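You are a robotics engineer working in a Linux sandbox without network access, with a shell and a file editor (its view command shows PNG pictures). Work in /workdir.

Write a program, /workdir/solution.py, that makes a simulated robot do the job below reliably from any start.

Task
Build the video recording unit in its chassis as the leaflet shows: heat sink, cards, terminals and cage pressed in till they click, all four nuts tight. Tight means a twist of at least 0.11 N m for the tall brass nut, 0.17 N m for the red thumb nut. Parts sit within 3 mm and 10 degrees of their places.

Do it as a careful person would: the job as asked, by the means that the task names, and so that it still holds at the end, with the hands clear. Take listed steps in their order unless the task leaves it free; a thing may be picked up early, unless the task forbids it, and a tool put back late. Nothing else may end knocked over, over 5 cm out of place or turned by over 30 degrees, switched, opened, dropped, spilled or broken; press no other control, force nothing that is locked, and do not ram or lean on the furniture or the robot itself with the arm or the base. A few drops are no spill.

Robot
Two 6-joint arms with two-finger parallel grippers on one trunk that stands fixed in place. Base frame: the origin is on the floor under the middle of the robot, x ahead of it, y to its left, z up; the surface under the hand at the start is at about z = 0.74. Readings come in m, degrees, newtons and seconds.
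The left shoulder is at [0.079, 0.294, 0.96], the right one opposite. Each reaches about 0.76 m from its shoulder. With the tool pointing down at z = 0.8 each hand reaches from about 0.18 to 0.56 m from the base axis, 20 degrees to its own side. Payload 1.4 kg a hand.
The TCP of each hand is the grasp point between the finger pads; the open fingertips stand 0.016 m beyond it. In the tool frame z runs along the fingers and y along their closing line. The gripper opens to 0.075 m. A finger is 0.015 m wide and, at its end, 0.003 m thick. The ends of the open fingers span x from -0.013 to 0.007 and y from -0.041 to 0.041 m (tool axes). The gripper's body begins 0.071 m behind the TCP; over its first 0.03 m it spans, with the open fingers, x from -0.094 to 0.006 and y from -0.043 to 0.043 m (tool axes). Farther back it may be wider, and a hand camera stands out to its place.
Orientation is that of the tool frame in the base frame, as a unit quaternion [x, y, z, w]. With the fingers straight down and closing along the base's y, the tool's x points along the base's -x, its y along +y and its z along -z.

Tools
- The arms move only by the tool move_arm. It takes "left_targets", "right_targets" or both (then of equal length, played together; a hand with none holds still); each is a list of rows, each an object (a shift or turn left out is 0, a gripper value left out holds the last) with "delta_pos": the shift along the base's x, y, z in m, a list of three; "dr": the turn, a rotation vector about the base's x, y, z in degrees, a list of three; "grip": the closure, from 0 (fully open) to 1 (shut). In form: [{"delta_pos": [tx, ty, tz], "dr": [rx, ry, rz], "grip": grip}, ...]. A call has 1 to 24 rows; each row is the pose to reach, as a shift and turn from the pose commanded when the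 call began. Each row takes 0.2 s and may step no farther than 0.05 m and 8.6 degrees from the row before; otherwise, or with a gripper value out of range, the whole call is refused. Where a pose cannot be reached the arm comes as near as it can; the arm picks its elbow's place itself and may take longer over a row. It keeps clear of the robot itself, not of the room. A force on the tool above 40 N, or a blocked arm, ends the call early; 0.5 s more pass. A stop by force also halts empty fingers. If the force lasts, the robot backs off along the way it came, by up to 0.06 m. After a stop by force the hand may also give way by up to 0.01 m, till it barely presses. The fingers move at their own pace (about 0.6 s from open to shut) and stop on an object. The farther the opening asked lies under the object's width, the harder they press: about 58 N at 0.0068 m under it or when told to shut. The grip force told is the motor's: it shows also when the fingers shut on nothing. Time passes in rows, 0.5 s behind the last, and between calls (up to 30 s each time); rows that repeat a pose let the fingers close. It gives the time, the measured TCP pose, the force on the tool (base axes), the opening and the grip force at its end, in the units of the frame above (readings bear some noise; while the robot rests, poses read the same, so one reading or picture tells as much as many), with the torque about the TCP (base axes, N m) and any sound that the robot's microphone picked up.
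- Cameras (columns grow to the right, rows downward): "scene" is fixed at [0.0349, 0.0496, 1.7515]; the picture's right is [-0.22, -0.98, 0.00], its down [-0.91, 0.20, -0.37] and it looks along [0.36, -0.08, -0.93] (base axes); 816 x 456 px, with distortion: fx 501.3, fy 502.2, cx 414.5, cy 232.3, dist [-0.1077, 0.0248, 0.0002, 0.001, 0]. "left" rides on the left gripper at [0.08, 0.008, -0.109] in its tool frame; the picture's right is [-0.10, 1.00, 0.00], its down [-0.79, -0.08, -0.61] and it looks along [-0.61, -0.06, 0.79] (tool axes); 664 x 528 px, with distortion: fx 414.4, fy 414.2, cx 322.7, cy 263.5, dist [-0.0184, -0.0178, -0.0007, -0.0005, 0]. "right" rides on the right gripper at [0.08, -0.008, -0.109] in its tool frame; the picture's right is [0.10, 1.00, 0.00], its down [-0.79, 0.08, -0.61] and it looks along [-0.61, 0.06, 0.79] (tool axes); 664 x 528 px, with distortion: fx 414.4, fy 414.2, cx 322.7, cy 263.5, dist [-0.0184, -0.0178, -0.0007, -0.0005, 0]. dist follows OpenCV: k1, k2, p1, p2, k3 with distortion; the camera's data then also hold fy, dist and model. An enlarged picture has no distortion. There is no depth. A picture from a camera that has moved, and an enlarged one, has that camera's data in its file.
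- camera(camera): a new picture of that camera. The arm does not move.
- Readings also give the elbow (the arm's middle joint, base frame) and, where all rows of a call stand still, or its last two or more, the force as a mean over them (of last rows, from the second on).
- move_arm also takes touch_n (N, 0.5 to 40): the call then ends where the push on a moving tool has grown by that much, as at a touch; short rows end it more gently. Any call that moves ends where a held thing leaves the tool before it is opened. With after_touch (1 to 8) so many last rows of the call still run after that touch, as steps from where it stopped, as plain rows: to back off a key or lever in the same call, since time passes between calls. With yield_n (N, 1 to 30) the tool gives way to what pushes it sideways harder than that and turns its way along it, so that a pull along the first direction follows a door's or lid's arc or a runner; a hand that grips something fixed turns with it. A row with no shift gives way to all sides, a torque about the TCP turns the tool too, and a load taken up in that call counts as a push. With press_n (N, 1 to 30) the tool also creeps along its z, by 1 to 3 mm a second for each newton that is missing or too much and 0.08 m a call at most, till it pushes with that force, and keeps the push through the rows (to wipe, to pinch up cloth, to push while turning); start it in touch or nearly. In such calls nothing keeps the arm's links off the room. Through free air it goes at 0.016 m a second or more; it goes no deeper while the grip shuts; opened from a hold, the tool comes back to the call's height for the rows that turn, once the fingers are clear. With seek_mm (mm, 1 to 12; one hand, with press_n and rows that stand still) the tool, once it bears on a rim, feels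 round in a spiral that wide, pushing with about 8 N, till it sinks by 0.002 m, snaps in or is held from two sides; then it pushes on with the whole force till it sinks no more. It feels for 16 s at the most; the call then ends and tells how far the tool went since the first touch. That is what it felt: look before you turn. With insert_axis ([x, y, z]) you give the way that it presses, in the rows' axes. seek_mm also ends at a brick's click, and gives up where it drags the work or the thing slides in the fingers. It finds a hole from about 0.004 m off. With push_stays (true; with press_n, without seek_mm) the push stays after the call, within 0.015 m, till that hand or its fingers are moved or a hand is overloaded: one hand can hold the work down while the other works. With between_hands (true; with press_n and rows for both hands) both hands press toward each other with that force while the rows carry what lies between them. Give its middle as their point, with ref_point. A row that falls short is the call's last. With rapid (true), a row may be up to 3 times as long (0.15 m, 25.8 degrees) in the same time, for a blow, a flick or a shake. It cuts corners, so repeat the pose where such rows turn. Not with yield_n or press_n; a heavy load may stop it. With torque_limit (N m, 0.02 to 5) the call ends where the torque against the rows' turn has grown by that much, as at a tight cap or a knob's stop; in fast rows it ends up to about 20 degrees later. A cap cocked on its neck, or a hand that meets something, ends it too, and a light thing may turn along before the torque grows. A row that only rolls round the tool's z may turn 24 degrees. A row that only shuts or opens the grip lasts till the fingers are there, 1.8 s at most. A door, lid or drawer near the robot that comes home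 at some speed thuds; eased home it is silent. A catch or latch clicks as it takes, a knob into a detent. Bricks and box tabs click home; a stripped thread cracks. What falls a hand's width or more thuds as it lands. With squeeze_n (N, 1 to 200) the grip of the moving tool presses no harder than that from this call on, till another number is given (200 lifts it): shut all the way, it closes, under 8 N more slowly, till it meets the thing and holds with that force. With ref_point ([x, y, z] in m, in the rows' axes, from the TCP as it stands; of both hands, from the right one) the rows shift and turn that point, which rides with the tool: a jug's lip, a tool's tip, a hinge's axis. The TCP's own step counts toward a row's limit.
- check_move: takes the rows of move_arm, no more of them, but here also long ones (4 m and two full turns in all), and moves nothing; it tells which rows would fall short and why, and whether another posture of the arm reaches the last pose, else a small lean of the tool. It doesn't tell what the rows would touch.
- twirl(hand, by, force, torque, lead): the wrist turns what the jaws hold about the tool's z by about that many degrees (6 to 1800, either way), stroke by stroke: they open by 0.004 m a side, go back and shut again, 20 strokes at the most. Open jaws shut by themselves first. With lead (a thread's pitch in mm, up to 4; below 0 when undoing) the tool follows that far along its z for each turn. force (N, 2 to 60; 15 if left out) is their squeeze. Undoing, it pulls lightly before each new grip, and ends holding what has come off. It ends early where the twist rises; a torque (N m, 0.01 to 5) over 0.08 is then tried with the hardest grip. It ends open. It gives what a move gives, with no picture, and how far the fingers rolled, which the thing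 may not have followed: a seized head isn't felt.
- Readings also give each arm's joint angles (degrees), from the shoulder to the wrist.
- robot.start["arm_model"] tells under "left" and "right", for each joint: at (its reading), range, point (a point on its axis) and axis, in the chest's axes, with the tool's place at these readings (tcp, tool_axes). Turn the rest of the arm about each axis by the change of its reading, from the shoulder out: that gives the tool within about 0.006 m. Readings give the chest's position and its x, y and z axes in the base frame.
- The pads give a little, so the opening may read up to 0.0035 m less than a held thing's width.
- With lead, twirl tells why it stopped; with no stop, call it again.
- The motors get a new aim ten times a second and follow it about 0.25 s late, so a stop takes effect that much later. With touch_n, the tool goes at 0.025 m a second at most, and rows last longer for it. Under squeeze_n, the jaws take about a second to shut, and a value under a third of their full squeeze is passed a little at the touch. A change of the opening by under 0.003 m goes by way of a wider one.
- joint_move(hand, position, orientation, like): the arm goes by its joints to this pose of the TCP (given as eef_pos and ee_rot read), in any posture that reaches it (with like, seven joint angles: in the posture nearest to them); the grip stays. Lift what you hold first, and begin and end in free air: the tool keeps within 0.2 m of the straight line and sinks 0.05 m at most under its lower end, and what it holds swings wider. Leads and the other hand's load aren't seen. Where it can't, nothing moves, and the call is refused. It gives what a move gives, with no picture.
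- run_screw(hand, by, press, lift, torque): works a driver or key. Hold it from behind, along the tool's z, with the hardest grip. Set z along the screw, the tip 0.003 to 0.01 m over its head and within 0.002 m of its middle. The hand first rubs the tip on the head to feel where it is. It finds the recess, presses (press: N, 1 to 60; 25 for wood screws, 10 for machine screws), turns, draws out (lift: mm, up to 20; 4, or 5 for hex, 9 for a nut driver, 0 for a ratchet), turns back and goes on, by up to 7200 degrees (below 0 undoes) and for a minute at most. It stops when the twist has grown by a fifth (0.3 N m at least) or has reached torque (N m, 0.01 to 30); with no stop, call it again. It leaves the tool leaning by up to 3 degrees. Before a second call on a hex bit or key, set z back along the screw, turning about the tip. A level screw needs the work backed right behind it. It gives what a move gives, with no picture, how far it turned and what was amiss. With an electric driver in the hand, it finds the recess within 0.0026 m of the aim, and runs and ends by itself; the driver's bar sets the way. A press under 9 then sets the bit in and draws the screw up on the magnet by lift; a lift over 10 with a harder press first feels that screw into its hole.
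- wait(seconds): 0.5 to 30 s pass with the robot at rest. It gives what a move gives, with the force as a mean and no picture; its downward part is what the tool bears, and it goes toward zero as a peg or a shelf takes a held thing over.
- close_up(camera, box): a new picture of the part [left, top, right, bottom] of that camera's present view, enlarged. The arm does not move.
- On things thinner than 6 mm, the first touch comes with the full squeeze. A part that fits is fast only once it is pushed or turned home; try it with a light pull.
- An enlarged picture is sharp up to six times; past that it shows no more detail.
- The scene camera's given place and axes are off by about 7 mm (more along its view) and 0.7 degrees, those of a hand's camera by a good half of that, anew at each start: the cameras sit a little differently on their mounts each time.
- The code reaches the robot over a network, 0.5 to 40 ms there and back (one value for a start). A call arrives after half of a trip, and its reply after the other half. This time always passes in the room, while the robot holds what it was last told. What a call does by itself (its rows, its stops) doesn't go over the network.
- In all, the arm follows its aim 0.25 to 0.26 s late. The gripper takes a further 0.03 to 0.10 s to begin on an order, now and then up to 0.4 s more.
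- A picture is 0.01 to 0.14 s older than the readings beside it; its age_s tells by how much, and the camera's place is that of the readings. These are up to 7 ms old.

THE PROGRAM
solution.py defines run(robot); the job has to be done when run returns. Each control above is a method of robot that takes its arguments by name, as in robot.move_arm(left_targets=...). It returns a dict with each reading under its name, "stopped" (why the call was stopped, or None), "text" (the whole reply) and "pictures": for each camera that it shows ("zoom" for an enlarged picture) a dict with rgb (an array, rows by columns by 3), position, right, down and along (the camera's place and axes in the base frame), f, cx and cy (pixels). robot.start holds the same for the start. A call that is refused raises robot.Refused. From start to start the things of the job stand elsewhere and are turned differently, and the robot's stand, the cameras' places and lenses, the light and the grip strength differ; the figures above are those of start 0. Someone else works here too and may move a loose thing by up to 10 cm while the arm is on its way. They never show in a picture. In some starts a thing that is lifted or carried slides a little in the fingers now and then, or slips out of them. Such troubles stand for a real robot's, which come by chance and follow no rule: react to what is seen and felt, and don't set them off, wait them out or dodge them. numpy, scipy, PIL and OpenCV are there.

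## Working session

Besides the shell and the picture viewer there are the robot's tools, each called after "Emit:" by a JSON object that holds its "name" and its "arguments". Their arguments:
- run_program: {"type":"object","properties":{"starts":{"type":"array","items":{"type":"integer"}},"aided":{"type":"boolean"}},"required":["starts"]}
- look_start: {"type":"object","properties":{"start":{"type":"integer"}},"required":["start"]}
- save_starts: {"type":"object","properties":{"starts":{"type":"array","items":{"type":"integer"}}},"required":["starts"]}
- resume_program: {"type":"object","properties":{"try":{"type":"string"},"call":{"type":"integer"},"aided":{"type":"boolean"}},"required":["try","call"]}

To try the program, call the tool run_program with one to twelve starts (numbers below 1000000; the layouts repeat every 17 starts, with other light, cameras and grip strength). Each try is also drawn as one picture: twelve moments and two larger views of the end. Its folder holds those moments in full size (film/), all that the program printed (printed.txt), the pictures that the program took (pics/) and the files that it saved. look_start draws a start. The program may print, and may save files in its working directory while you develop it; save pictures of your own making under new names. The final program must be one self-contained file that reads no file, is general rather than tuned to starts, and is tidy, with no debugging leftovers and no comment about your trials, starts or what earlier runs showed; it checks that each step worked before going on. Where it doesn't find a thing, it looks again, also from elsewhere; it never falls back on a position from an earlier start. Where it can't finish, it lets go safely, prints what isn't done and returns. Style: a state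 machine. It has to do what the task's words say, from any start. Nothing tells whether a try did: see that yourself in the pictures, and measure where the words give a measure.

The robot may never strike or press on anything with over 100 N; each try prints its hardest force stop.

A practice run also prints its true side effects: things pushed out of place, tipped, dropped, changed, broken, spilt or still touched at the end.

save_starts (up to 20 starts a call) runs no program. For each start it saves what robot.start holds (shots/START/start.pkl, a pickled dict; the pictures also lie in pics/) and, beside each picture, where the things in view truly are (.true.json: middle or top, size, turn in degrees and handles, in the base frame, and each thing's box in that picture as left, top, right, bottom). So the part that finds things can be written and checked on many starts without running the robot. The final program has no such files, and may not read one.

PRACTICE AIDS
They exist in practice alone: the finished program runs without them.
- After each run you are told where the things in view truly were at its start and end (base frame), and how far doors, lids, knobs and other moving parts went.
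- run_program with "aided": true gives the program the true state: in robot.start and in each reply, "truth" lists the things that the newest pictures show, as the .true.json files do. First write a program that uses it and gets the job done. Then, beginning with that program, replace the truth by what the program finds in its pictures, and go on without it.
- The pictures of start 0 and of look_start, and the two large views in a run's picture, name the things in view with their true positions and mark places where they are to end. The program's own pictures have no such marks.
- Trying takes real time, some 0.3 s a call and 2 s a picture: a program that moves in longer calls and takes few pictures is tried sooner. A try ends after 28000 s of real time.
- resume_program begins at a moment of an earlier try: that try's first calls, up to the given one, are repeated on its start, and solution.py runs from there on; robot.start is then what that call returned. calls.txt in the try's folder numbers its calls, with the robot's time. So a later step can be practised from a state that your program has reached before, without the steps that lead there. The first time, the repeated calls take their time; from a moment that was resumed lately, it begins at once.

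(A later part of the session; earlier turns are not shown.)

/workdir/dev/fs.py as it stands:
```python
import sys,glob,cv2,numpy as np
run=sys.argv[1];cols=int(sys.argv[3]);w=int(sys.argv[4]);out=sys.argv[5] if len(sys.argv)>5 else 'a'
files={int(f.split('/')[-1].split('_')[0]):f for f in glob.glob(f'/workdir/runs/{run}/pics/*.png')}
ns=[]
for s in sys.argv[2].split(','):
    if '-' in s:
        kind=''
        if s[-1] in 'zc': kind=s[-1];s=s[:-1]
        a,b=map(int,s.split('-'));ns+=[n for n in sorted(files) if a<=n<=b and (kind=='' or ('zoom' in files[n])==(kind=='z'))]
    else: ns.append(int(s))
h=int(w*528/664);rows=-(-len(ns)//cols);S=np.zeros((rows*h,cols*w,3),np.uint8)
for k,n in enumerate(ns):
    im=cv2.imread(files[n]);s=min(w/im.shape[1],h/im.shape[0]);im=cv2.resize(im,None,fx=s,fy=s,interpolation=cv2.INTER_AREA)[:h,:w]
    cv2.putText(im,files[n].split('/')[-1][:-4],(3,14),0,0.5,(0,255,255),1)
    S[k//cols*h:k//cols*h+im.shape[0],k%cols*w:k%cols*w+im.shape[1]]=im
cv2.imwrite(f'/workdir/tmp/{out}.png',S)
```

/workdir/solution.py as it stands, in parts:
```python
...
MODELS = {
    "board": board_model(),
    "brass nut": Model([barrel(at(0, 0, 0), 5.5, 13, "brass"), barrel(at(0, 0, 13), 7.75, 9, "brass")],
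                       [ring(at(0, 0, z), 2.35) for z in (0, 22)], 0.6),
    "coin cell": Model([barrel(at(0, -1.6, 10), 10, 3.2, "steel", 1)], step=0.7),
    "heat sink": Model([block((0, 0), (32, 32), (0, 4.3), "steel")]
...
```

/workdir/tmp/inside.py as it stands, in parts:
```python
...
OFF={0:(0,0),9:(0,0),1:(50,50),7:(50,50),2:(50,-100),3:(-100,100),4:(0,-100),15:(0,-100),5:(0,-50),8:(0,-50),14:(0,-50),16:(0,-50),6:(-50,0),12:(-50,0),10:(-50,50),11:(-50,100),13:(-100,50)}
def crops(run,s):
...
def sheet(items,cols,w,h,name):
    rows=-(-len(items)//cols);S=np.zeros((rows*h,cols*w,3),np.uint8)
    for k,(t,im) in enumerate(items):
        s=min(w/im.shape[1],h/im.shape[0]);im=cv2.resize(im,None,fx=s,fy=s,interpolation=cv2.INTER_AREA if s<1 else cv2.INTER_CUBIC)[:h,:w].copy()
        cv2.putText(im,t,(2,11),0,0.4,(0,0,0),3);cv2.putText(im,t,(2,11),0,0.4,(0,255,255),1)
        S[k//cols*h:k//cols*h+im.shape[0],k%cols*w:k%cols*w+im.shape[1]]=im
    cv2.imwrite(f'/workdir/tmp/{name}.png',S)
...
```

View /workdir/tmp/b.png

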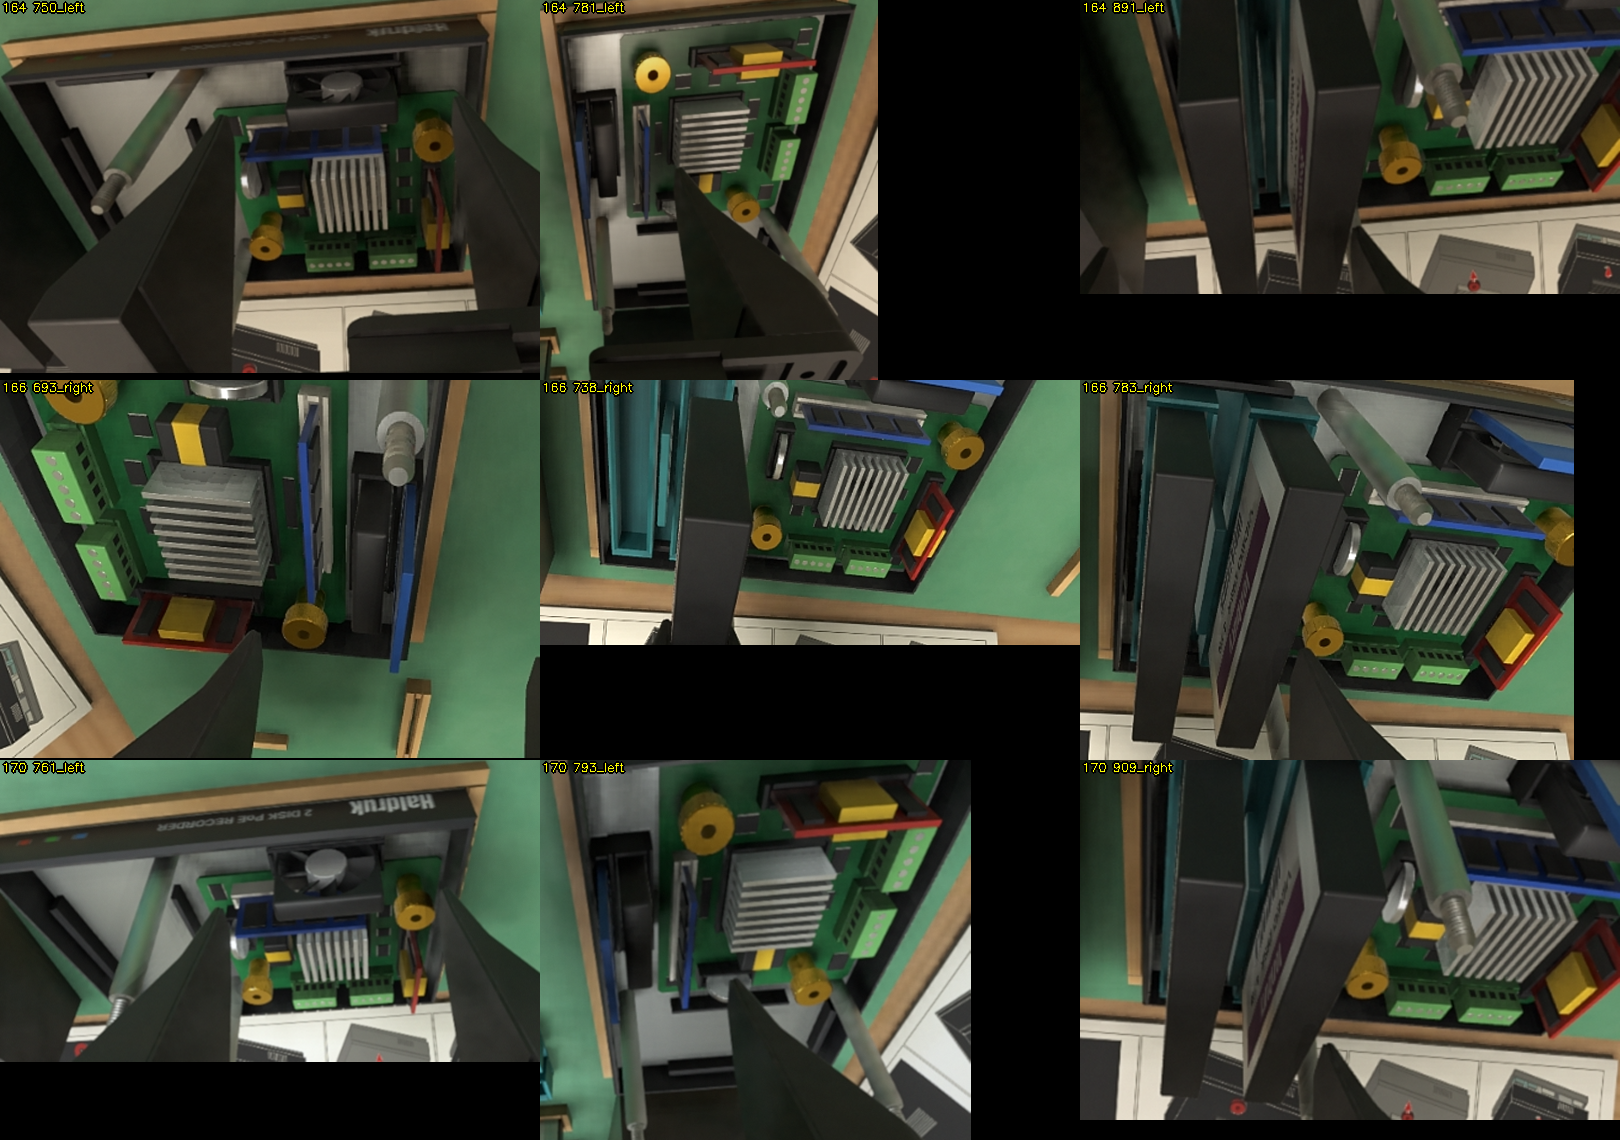

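View /workdir/tmp/a.png

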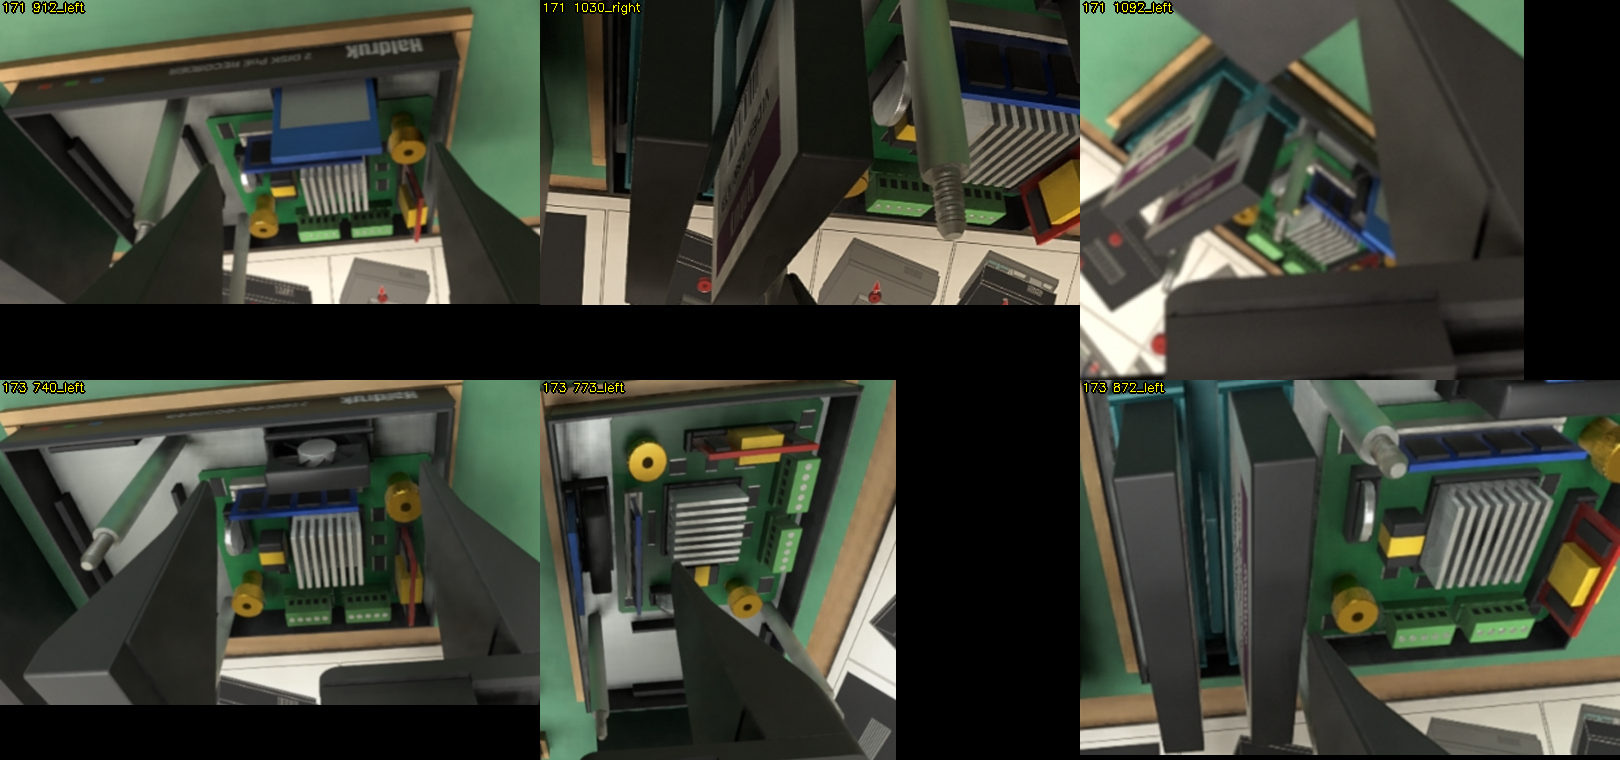

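```bash
cd /workdir; cat > tmp/meas036.py <<'E'
import re,numpy as np,sys
sys.path.insert(0,'/workdir');import solution as S
from tmp.inside import OFF
END={165:"main board middle [0.52, 0.022, 0.767], turned -91.0 degrees; coin cell middle [0.504, -0.019, 0.771], turned -91.0 degrees; cooling fan middle [0.463, 0.028, 0.776], turned 90.0 degrees; dust filter middle [0.454, 0.028, 0.784], turned -90.0 degrees; video disk middle [0.509, -0.057, 0.794], turned -90.0 degrees; video disk middle [0.509, -0.089, 0.794], turned -90.0 degrees; recorder lid middle [0.509, -0.012, 0.811], turned -90.0 degrees; tall brass nut middle [0.487, 0.062, 0.773], turned 84.0 degrees; tall brass nut middle [0.54, -0.018, 0.773], turned 136.0 degrees; heat sink middle [0.516, 0.026, 0.772], turned -91.0 degrees; memory card middle [0.482, 0.014, 0.776], turned -91.0 degrees; power card middle [0.53, 0.064, 0.778], turned -90.0 degrees; alarm terminal middle [0.556, 0.011, 0.771], turned -90.0 degrees; alarm terminal middle [0.556, 0.043, 0.771], turned -90.0 degrees; disk cage middle [0.509, -0.073, 0.776], turned -90.0 degrees; red thumb nut middle [0.563, -0.038, 0.842], turned -153.0 degrees",
167:"main board middle [0.569, -0.029, 0.767], turned -91.0 degrees; coin cell middle [0.553, -0.069, 0.771], turned -91.0 degrees; cooling fan middle [0.512, -0.023, 0.776], turned -90.0 degrees; dust filter middle [0.501, -0.022, 0.784], turned -90.0 degrees; video disk middle [0.558, -0.107, 0.794], turned -91.0 degrees; video disk middle [0.558, -0.139, 0.794], turned -90.0 degrees; recorder lid middle [0.559, -0.062, 0.811], turned -90.0 degrees; tall brass nut middle [0.536, 0.012, 0.773], turned -27.0 degrees; tall brass nut middle [0.589, -0.068, 0.773], turned -59.0 degrees; heat sink middle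 [0.565, -0.024, 0.772], turned 90.0 degrees; memory card middle [0.531, -0.036, 0.776], turned -90.0 degrees; power card middle [0.579, 0.014, 0.778], turned -90.0 degrees; alarm terminal middle [0.605, -0.039, 0.771], turned -92.0 degrees; alarm terminal middle [0.605, -0.007, 0.771], turned 91.0 degrees; disk cage middle [0.559, -0.123, 0.776], turned 89.0 degrees; red thumb nut middle [0.506, -0.087, 0.842], turned 155.0 degrees",
168:"main board middle [0.57, -0.079, 0.767], turned -91.0 degrees; cooling fan middle [0.512, -0.073, 0.776], turned -90.0 degrees; video disk middle [0.559, -0.157, 0.794], turned -91.0 degrees; video disk middle [0.558, -0.189, 0.794], turned -91.0 degrees; recorder lid middle [0.559, -0.112, 0.811], turned -90.0 degrees; tall brass nut middle [0.536, -0.038, 0.773], turned -123.0 degrees; heat sink middle [0.566, -0.075, 0.772], turned 89.0 degrees; power card middle [0.581, -0.036, 0.778], turned -91.0 degrees; disk cage middle [0.559, -0.173, 0.776], turned -91.0 degrees; red thumb nut middle [0.612, -0.138, 0.842], turned 151.0 degrees; red thumb nut middle [0.506, -0.137, 0.842], turned -55.0 degrees",
169:"main board middle [0.569, -0.028, 0.767], turned -91.0 degrees; coin cell middle [0.553, -0.068, 0.771], turned -91.0 degrees; dust filter middle [0.502, -0.023, 0.784], turned -91.0 degrees; video disk middle [0.558, -0.107, 0.794], turned -90.0 degrees; video disk middle [0.558, -0.139, 0.794], turned -90.0 degrees; recorder lid middle [0.559, -0.062, 0.811], turned -90.0 degrees; tall brass nut middle [0.589, -0.068, 0.773], turned -169.0 degrees; tall brass nut middle [0.536, 0.012, 0.773], turned 20.0 degrees; heat sink middle [0.565, -0.024, 0.772], turned 90.0 degrees; memory card middle [0.531, -0.036, 0.776], turned -90.0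 degrees; power card middle [0.579, 0.015, 0.778], turned -90.0 degrees; alarm terminal middle [0.605, -0.038, 0.771], turned -90.0 degrees; disk cage middle [0.559, -0.123, 0.776], turned -90.0 degrees; red thumb nut middle [0.506, -0.087, 0.842], turned -100.0 degrees; red thumb nut middle [0.612, -0.088, 0.842], turned -165.0 degrees",
172:"coin cell middle [0.604, -0.119, 0.771], turned -90.0 degrees; dust filter middle [0.553, -0.073, 0.784], turned -90.0 degrees; video disk middle [0.608, -0.157, 0.794], turned -90.0 degrees; recorder lid middle [0.609, -0.113, 0.811], turned -90.0 degrees; tall brass nut middle [0.585, -0.038, 0.773], turned 177.0 degrees; tall brass nut middle [0.639, -0.119, 0.773], turned -101.0 degrees; heat sink middle [0.616, -0.075, 0.772], turned -90.0 degrees; memory card middle [0.582, -0.086, 0.776], turned -91.0 degrees; power card middle [0.63, -0.036, 0.778], turned -91.0 degrees; alarm terminal middle [0.656, -0.057, 0.771], turned 89.0 degrees; disk cage middle [0.608, -0.173, 0.776], turned -91.0 degrees; red thumb nut middle [0.556, -0.137, 0.842], turned 34.0 degrees; red thumb nut middle [0.662, -0.138, 0.842], turned 178.0 degrees",
174:"main board middle [0.57, -0.079, 0.767], turned -91.0 degrees; coin cell middle [0.553, -0.119, 0.771], turned -91.0 degrees; cooling fan middle [0.512, -0.072, 0.776], turned 89.0 degrees; recorder lid middle [0.559, -0.112, 0.811], turned -91.0 degrees; tall brass nut middle [0.59, -0.118, 0.773], turned 83.0 degrees; tall brass nut middle [0.536, -0.038, 0.773], turned 55.0 degrees; heat sink middle [0.566, -0.075, 0.772], turned 89.0 degrees; memory card middle [0.532, -0.086, 0.776], turned -90.0 degrees; power card middle [0.58, -0.036, 0.778], turned -91.0 degrees; alarm terminal middle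 [0.606, -0.089, 0.771], turned -91.0 degrees; alarm terminal middle [0.606, -0.057, 0.771], turned -90.0 degrees; disk cage middle [0.559, -0.173, 0.776], turned -91.0 degrees; red thumb nut middle [0.612, -0.138, 0.842], turned -26.0 degrees; red thumb nut middle [0.506, -0.137, 0.842], turned -92.0 degrees",
175:"main board middle [0.569, -0.029, 0.767], turned -90.0 degrees; coin cell middle [0.553, -0.069, 0.771], turned -91.0 degrees; cooling fan middle [0.512, -0.023, 0.776], turned 89.0 degrees; recorder lid middle [0.558, -0.063, 0.811], turned -90.0 degrees; tall brass nut middle [0.535, 0.011, 0.773], turned -32.0 degrees; tall brass nut middle [0.589, -0.069, 0.773], turned -99.0 degrees; heat sink middle [0.565, -0.025, 0.772], turned -90.0 degrees; memory card middle [0.531, -0.037, 0.776], turned -90.0 degrees; power card middle [0.579, 0.014, 0.778], turned 90.0 degrees; alarm terminal middle [0.605, -0.039, 0.771], turned -90.0 degrees; alarm terminal middle [0.605, -0.007, 0.771], turned -90.0 degrees; disk cage middle [0.559, -0.124, 0.776], turned -90.0 degrees; red thumb nut middle [0.506, -0.088, 0.842], turned 55.0 degrees; red thumb nut middle [0.612, -0.089, 0.842], turned 54.0 degrees"}
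K={'main board':'board','cooling fan':'fan','dust filter':'filter','video disk':'disk','recorder lid':'lid','tall brass nut':'brass nut','alarm terminal':'terminal','disk cage':'cage','red thumb nut':'red nut'}
for s,t in END.items():
    kit=np.array([559.2+OFF[s%17][0],-12.9+OFF[s%17][1],750]);o=[]
    for n,p,a in re.findall(r'(?:^|; )([a-z ]+) middle \[(.*?)\], turned (\S+)',t):
        k=K.get(n,n);p=np.array(eval(p))*1000-kit
        d=min(np.linalg.norm(p-x.place-S.MODELS[k].middle) for x in S.LEAFLET if x.kind==k)
        o.append((round(d,1),k,0 if 'nut' in k else abs(abs(float(a))-90)))
    print(s,len(o),'worst mm',[(float(a),b) for a,b,_ in sorted(o)[-3:]],'worst deg',max(x[2] for x in o))
E
python tmp/meas036.py; grep -n "SYMMETR\|^TWINS\|def like" -A6 solution.py | head -60; grep -n "def terminal" -A10 solution.py | head -30; grep -n '"terminal"' solution.py | head -20
python - <<'E'
import sys; sys.path.insert(0,'/workdir/tmp')
from inside import *
items=[]
for s in (165,167,168,169,172,174,175):
    c=[(f'{s} {t}',im) for t,im in crops('036',s) if 'zoom' not in t]
    def teal(im):
        h=cv2.cvtColor(im,cv2.COLOR_BGR2HSV);return ((h[...,0]>105)&(h[...,0]<125)&(h[...,1]>130)&(h[...,2]>50)).mean()
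    last=max(i for i,(t,im) in enumerate(c) if teal(im)>0.003)
    items+=c[last-26:last+1:2]
sheet(items,14,115,100,'a')
E
```

```text
165 16 worst mm [(1.8, 'brass nut'), (2.0, 'fan'), (2.9, 'filter')] worst deg 1.0
167 16 worst mm [(1.2, 'terminal'), (1.2, 'terminal'), (1.3, 'coin cell')] worst deg 2.0
168 11 worst mm [(1.4, 'board'), (1.4, 'heat sink'), (1.8, 'power card')] worst deg 1.0
169 15 worst mm [(1.2, 'disk'), (1.2, 'disk'), (1.2, 'red nut')] worst deg 1.0
172 13 worst mm [(1.4, 'terminal'), (1.5, 'coin cell'), (1.8, 'filter')] worst deg 1.0
174 14 worst mm [(1.4, 'heat sink'), (1.4, 'terminal'), (1.4, 'terminal')] worst deg 1.0
175 14 worst mm [(1.3, 'coin cell'), (1.3, 'lid'), (1.9, 'red nut')] worst deg 1.0
1416:SYMMETRIES = {"heat sink": HALF_TURN, "power card": HALF_TURN, "memory card": HALF_TURN, "filter": HALF_TURN,
1417-              "terminal": HALF_TURN, "cage": HALF_TURN, "disk": HALF_TURN, "coin cell": HALF_TURN,
1418-              "fan": [R @ spin(a * X) for R in HALF_TURN for a in (0, 90, 180, 270)]}
1419-ROUND = {"brass nut": Z, "red nut": Z, "coin cell": Y}
1420-ALWAYS_UPRIGHT = ("board", "lid")
1421-
1422-
--
1435:    merit = np.array([lines @ R.T @ (0.3, 0.5, 0.8) for R in SYMMETRIES.get(kind, HALF_TURN[:1])])
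1436-    return lines[(merit[0] > merit.max(0) - 0.12) & ((z > 0.2) | (kind not in ALWAYS_UPRIGHT))]
1437-
1438-
1439-@functools.lru_cache(3)
1440-def templates(kind):
1441-    """Rotations of a part relative to a camera, and for each the edges and colours that it shows, cell by cell."""
--
1510:def likeness(kind, rotations, R):
1511-    """The angle between each of a stack of rotations and R, apart from turns that leave the part the same."""
1512:    twins = np.array([R @ S for S in SYMMETRIES.get(kind, HALF_TURN[:1])])
1513-    if kind in ROUND:
1514-        cosines = (rotations @ ROUND[kind]) @ (twins @ ROUND[kind]).T
1515-    else:
1516-        cosines = (np.einsum("...ij,kij->...k", rotations, twins) - 1) / 2
1517-    return np.degrees(np.arccos(np.clip(cosines.max(-1), -1, 1)))
1518-
--
2059:        poses = np.array([T @ pose(middle - S @ middle, S) for S in SYMMETRIES.get(kind, HALF_TURN[:1])])
2060-        return poses[poses[:, 2, 2] > poses[:, 2, 2].max() - 0.4]
2061-    poses = np.array([T @ turned(HERE, a * ROUND[kind], middle) for a in range(360)])
2062-    if kind == "coin cell":
2063-        return poses[::3]
2064-    if abs(T[2, 2]) > 0.94:
2065-        return poses[::10]
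--
2070:def like(kind, T, other):
2071-    """The pose nearest to another one in which a part looks just as at T."""
2072-    if kind not in ROUND:
2073-        return min(twins(kind, T), key=lambda twin: gap(twin, other)[1])
2074-    middle, axis, now = MODELS[kind].middle, T[:3, :3] @ ROUND[kind], other[:3, :3] @ ROUND[kind]
2075-    R = spin(swing(now, axis if axis @ now > 0 or kind != "coin cell" else -axis)) @ other[:3, :3]
2076-    return pose(apply(T, middle) - R @ middle, R)
353:def terminal_model():
354-    places = 4.52 * np.arange(-2, 3)
355-    return Model([block((0, 0), (9.85, 23.8), (6, 18.1), "green"), block((0, 0), (6, 22), (0, 6), "green")],
356-                 [ring(at(0, y, 18.2), 1.5, 2, 16) for y in places]
357-                 + [patch(x, span(y, 2.8), (8.2, 12.2)) for y in places for x in (-5, 5)], 0.6,
358-                 paints=[barrel(at(0, y, 17.5), 1.5, 1, "steel") for y in places]
359-                 + [block((0, y), (11, 2.8), (8.2, 12.2), "black") for y in places])
360-
361-
362-def cage_model():
363-    solids = [block((0, 0), (108, 54), (0, 2.3), "teal"), block((0, 0), (44, 3.8), (2.3, 40), "teal")]
401:    "terminal": terminal_model(),
1417:              "terminal": HALF_TURN, "cage": HALF_TURN, "disk": HALF_TURN, "coin cell": HALF_TURN,
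1666:         "coin cell": (1, {"steel": 50}), "terminal": (2, {"green": 60}), "brass nut": (2, {"brass": 60}),
1981:    "terminal": [(1, (-5, 5), (-12, 12), (6, 18), 0), (0, (-5, 5), (-12, 12), (6, 18), 0)],
1992:    "terminal": [(2, (-3, 3), (-11, 11), (0, 18), 1)], "filter": [(2, (-1.5, 1.5), (-14, 14), (0, 56), 1)],
1996:         "power card": [Y], "memory card": [X], "terminal": [Z, X, Y], "fan": [Z, X], "filter": [X], "cage": [Z, Y],
2613:           *(Seat("terminal", (46, y, TOP), 17.4, "click") for y in (57, 25)),
```

View /workdir/tmp/a.png

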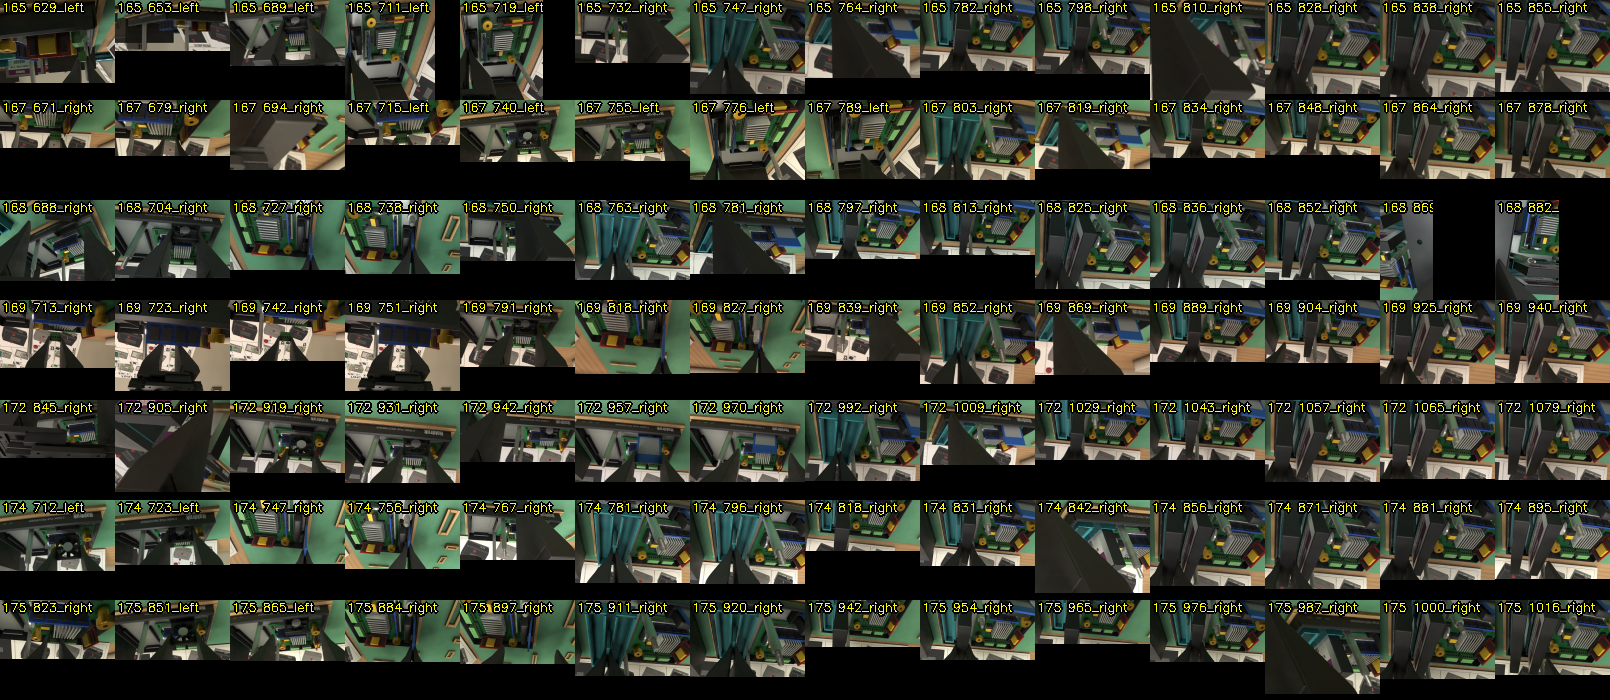

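```bash
cd /workdir; python - <<'E'
import sys; sys.path.insert(0,'/workdir/tmp')
from inside import *
items=[]
for s,n in ((165,855),(167,878),(168,852),(169,940),(172,1079),(174,895),(175,1016),(168,738)):
    items+=[(f'{s} {t}',im) for t,im in crops('036',s) if int(t.split('_')[0])==n]
sheet(items,4,400,290,'b')
items=[]
for s in range(164,176):
    f=sorted(glob.glob(f'/workdir/runs/036_start{s}/film/*.png'))[-1];items.append((str(s),cv2.imread(f)))
sheet(items,3,540,302,'a')
E
grep -n "was stopped\|in the hand's way" -B14 -A3 solution.py | head -120
```

```text
1166-        return aims[1:]
1167-
1168-    def steer(self, postures, lead=1.0, rest=1, checked=True):
1169-        """Plays joint aims and then rests for some rows. Tells whether they all ran."""
1170-        aims = self.rows(postures, lead)
1171-        return self.send(aims + aims[-1:] * rest, checked=checked)
1172-
1173-    def glide(self, goals, step=6.0, point=(0, 0, 0), force=(0, 0, 0)):
1174-        """Moves a point of the tool straight from pose to pose, by about step mm a row."""
1175-        postures = []
1176-        for start, goal in zip([self.T, *goals], goals):
1177-            count = int(max(np.divide(gap(start, goal, point), (step, step)))) + 1
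1178-            postures += [self.posture(blend(start, goal, (k + 1) / count, point), force, point) for k in range(count)]
1179-        if not self.steer(postures):
1180:            raise Trouble("the arm was stopped")
1181-
1182-    def miss(self, T, point=(0, 0, 0)):
1183-        return apply(T, point) - apply(self.T, point)
--
1196-    def unload(self):
1197-        self.shift_aim(-self.sag)
1198-        self.load = None
1199-
1200-    def settle(self, T, within=(1.5, 1.5, 2.5), tries=3, point=(0, 0, 0)):
1201-        """Glides to a pose in free air, again till it is there."""
1202-        learnt = np.zeros(6)
1203-        for again in range(tries):
1204-            before = self.miss(T, point)
1205-            self.glide([T], 8.0, point)
1206-            miss = self.miss(T, point)
1207-            held_back = again and np.hypot(*miss[:2]) > max(9, 0.7 * np.hypot(*before[:2]), miss[2])
1208-            if held_back or max(before[2], miss[2]) < -20:
1209-                self.shift_aim(-learnt)
1210:                raise Trouble("something is in the hand's way")
1211-            learnt += self.learn_aim(T)
1212-            if (np.abs(miss) < within).all() and gap(T, self.T)[1] < 1.0:
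1213-                break
--
1280-    for berth, middle, leaning, level in itertools.product(berths, [None] + inner, (False, True), levels):
1281-        up, down = ([raised(arm, q, h, leaning) for h in np.linspace(0, lift, 2 + int(lift // 60))] if lift > 0 else [q]
1282-                    for q, lift in zip(ends, np.maximum(level - poses[:, 2, 3], 0)))
1283-        across = [up[-1], down[-1]] if middle is None else [up[-1], middle, down[-1]]
1284-        legs = [(across, TRANSIT_ROOM, (floor, berth)), (up, tight[0], ()), (down, tight[1], ())]
1285-        if all(passage(arm, relief, shell, a, b, *more) >= least for leg, least, more in legs for a, b in zip(leg, leg[1:])):
1286-            return [leg for leg in (up[1:], across[1:], down[-2::-1]) if leg]
1287-    raise Trouble("no free way for the arm")
1288-
1289-
1290-def travel(arm, relief, goal):
1291-    """Takes the arm to a posture or a world pose."""
1292-    goal = goal if goal.ndim == 1 else bent(arm.readings(goal), STRAIGHTEST)
1293-    if np.abs(goal - arm.q).max() > 0.8 and not arm.follow(route(arm, relief, goal)):
1294:        raise Trouble("the arm was stopped on its way")
1295-
1296-
1297-def vantages(arm, targets, distances, rng, slant=45):
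--
2527-    def postures(self, order, force=(0, 0, 0)):
2528-        tools = self.tools[::order]
2529-        steps = sorted({1, *range(1, len(tools), 2), len(tools) - 1})
2530-        return [self.arm.posture(tools[k], force, apply(inv(tools[k]), self.nut)) for k in steps]
2531-
2532-    def regrip(self):
2533-        """Stops pressing, opens the fingers, turns back round the nut and shuts them."""
2534-        arm = self.arm
2535-        if arm.slipped:
2536-            stopped_at = arm.T
2537-            arm.open(self.width + 2 * NUT_GAP)
2538-            arm.learn_aim(stopped_at)
2539-        aims = arm.rows([arm.q, arm.q, *self.postures(-1)])
2540-        if not arm.send(aims + aims[-1:] * 2, [arm.opening] + [self.width + 2 * NUT_GAP] * len(aims) + [0], False):
2541:            raise Trouble("the arm was stopped at the nut")
2542-
2543-    def turn(self, stages=1):
2544-        """Turns the nut in so many stages, or till the fingers slip. Gives the twist (N m) that it bears after each."""
2545-        arm, postures, twists = self.arm, np.array(self.postures(1, -1.5 * Z)), []
2546-        if not shut_on(arm, self.width):
2547-            raise Trouble("the fingers did not close on the nut")
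2548-        for stage in np.array_split(postures, min(stages, len(postures))):
2549-            if not arm.steer(stage, checked=False) and not arm.slipped:
2550:                raise Trouble("the arm was stopped at the nut")
2551-            twists.append(arm.moment[2] + np.cross(arm.T[:3, 3] - self.nut, arm.force)[2] / 1000)
2552-            if arm.slipped:
2553-                break
```

View /workdir/tmp/b.png

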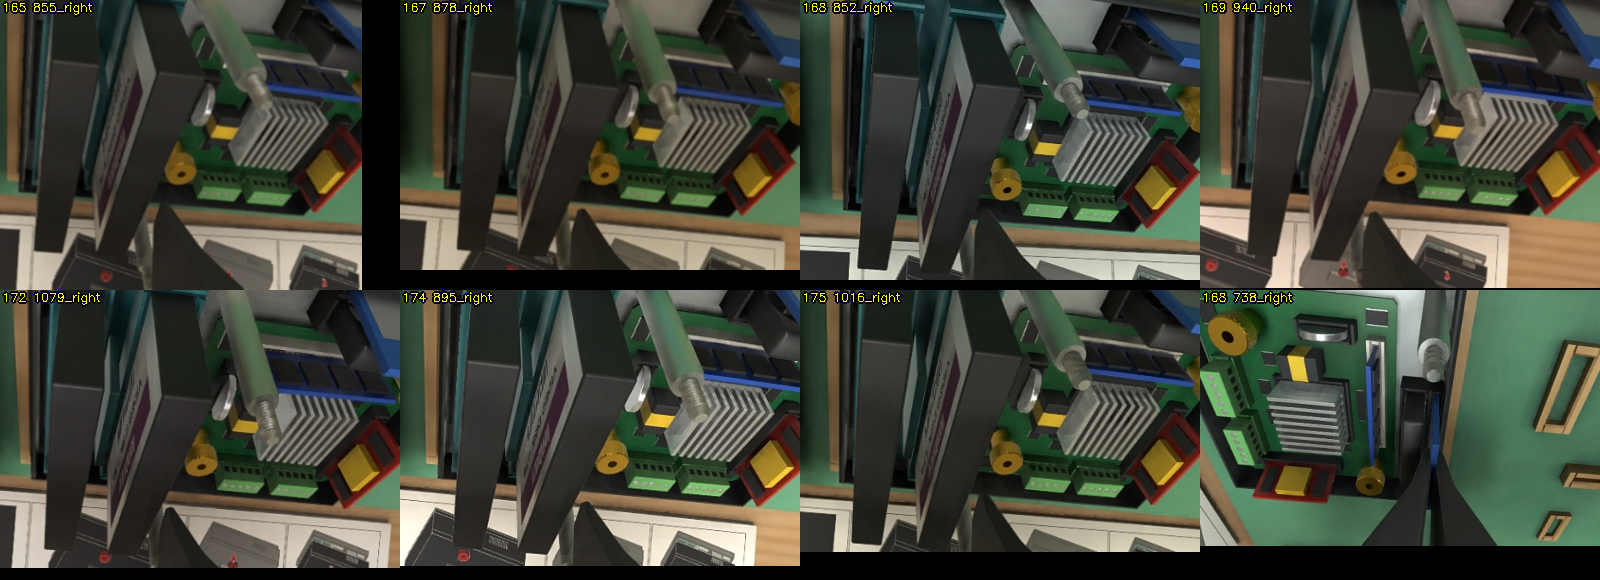

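View /workdir/tmp/a.png

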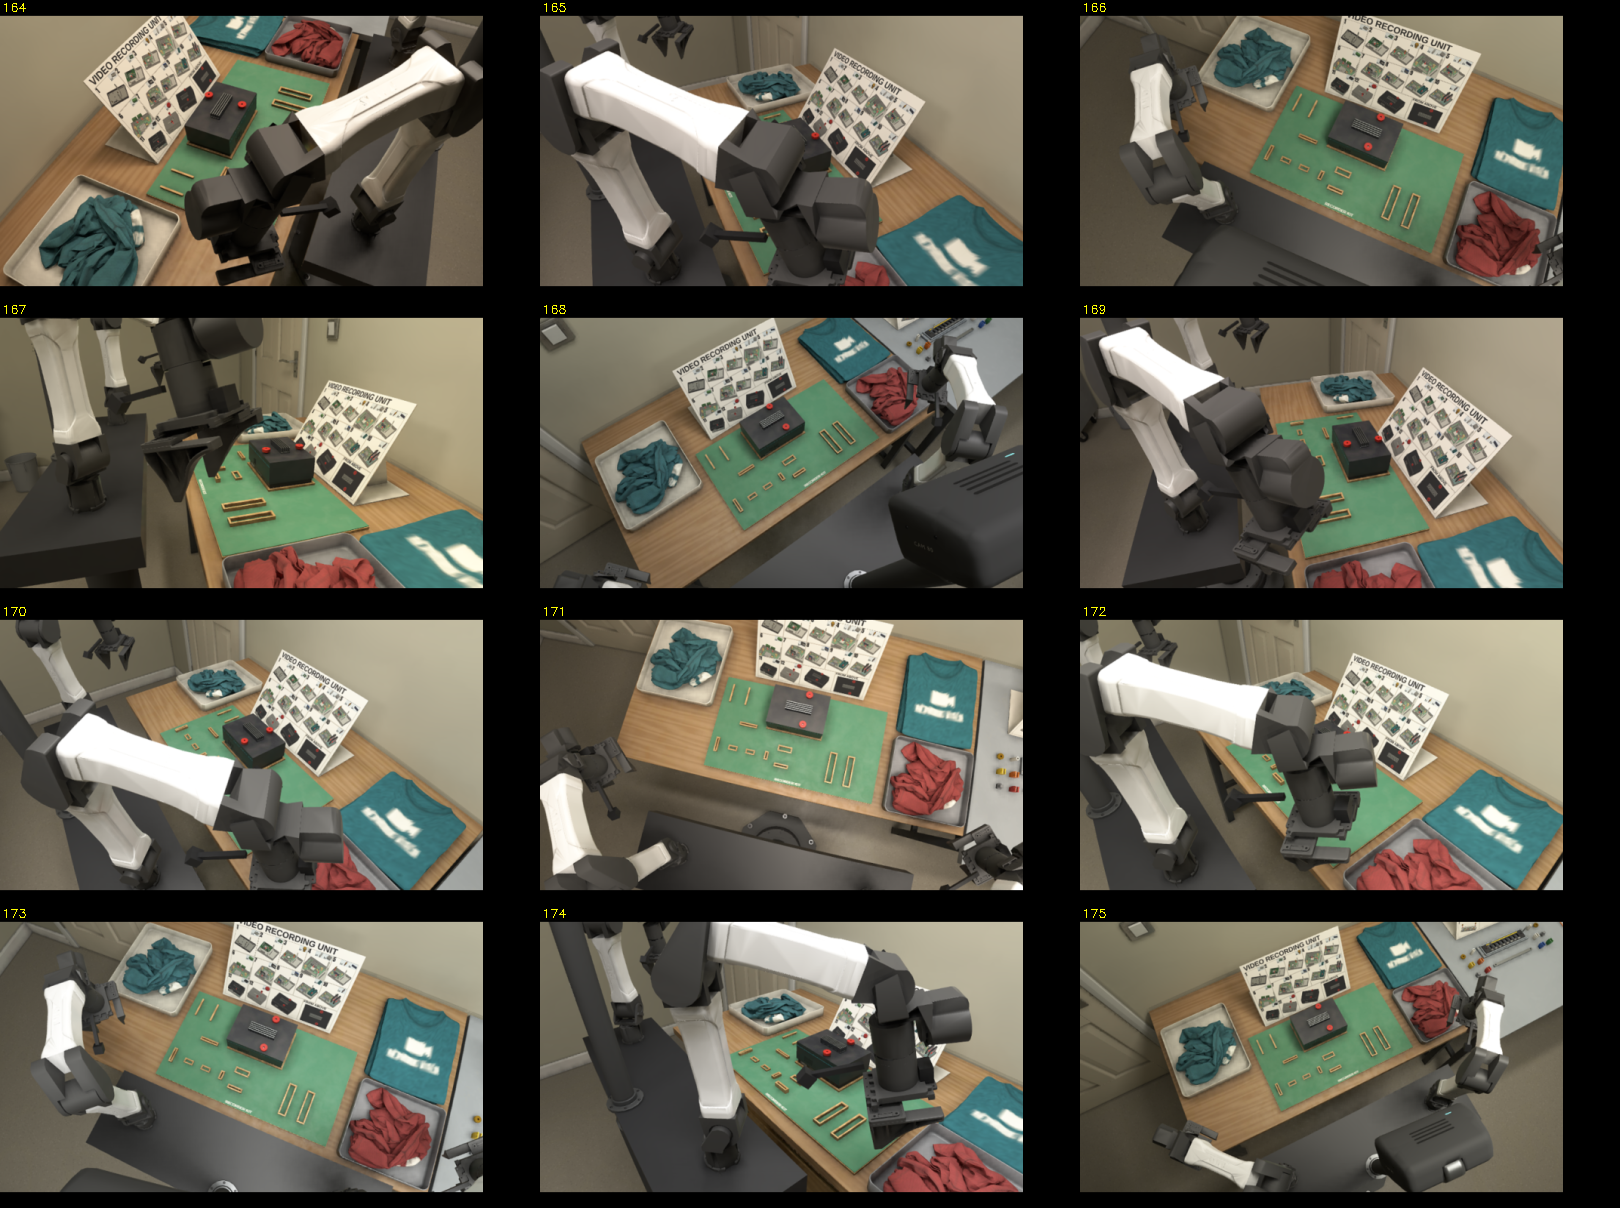

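```bash
cd /workdir; python dev/fs.py 036_start171 1031-1300c 8 200 b; python - <<'E'
import sys; sys.path.insert(0,'/workdir/tmp')
from inside import *
def fl(s): return [f for f in sorted(glob.glob(f'/workdir/runs/036_start{s}/pics/*.png'),key=lambda f:int(f.split('/')[-1].split('_')[0])) if 'zoom' not in f]
items=[(f'165 '+f.split('/')[-1][:-4],cv2.imread(f)) for f in fl(165)[-8:]]+[(f'174 '+f.split('/')[-1][:-4],cv2.imread(f)) for f in fl(174)[-32:-8]]
sheet(items,8,200,159,'a')
E
sed -n '/def send/,/def rows/p' solution.py
```

```text
    def send(self, aims, openings=None, checked=True, **options):
        """Plays the aims as rows, each with its opening of the fingers. Tells whether they all ran.
        If checked, a surprising reading at their end is taken again."""
        openings = np.clip(np.broadcast_to(self.opening if openings is None else openings, len(aims)), 0, WIDEST)
        self.opening, lag = float(openings[-1]), difference(self.read, self.aim)
        for k in range(0, len(aims), ROWS):
            steps = [difference(T, self.aim) for T in aims[k:k + ROWS]]
            rows = [{"delta_pos": (s[:3] / 1000).tolist(), "dr": s[3:].tolist(), "grip": float(1 - opening / WIDEST)}
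                    for s, opening in zip(steps, openings[k:])]
            reply = self.call("move_arm", **{self.side + "_targets": rows}, **options)
            self.note(reply)
            self.wary = min(self.wary + 3 * ("robot's body" in reply["text"]), 9)
            self.aim, self.slipped = aims[k:k + ROWS][-1], "left the tool" in reply["text"]
            if reply["stopped"] or "out of reach" in reply["text"]:
                self.steady()
                self.aim, self.sag = self.read, self.sag * (not reply["stopped"])
                return False
        if checked and np.linalg.norm((difference(self.read, self.aim) - lag)[:3]) > 5:
            self.steady()
        return True

    def follow(self, legs):
        """Moves the aim straight in joint space through the postures of each leg, easing in and out of the legs."""
        aims, start = [], joints(self.side, self.aim)
        for leg in legs:
            corners = np.vstack([start, leg])
            fine = np.vstack([corners[:1]] + [np.linspace(a, b, 7)[1:] for a, b in zip(corners, corners[1:])])
            poses = [chain(self.side, q)[0] for q in fine]
            run = np.cumsum([0] + [max(d / ROW_SHIFT, a / ROW_TURN, 1e-6) for d, a in map(gap, poses, poses[1:])])
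            size = run[-1] * 1.03
            count = int(np.ceil(size + min(size, 2) / 2))
            speeds = np.minimum(np.minimum(np.arange(count), np.arange(count)[::-1]) / 2 + 0.5, 1)
            marks = run[-1] * np.cumsum(speeds) / speeds.sum()
            aims += [chain(self.side, q)[0] for q in np.array([np.interp(marks, run, column) for column in fine.T]).T]
            start = corners[-1]
        return self.send(aims + aims[-1:])

    def posture(self, T, force=(0, 0, 0), point=(0, 0, 0)):
        """The joint aims that hold the tool at T while a point of it pushes with a force (N)."""
        q = bent(self.readings(T), STRAIGHTEST)
        J = jacobian(self.side, q, apply(chain(self.side, q)[0], point))
        return q + np.degrees(J[:3]).T @ force / STIFFNESS

    def rows(self, postures, lead=1.0):
```

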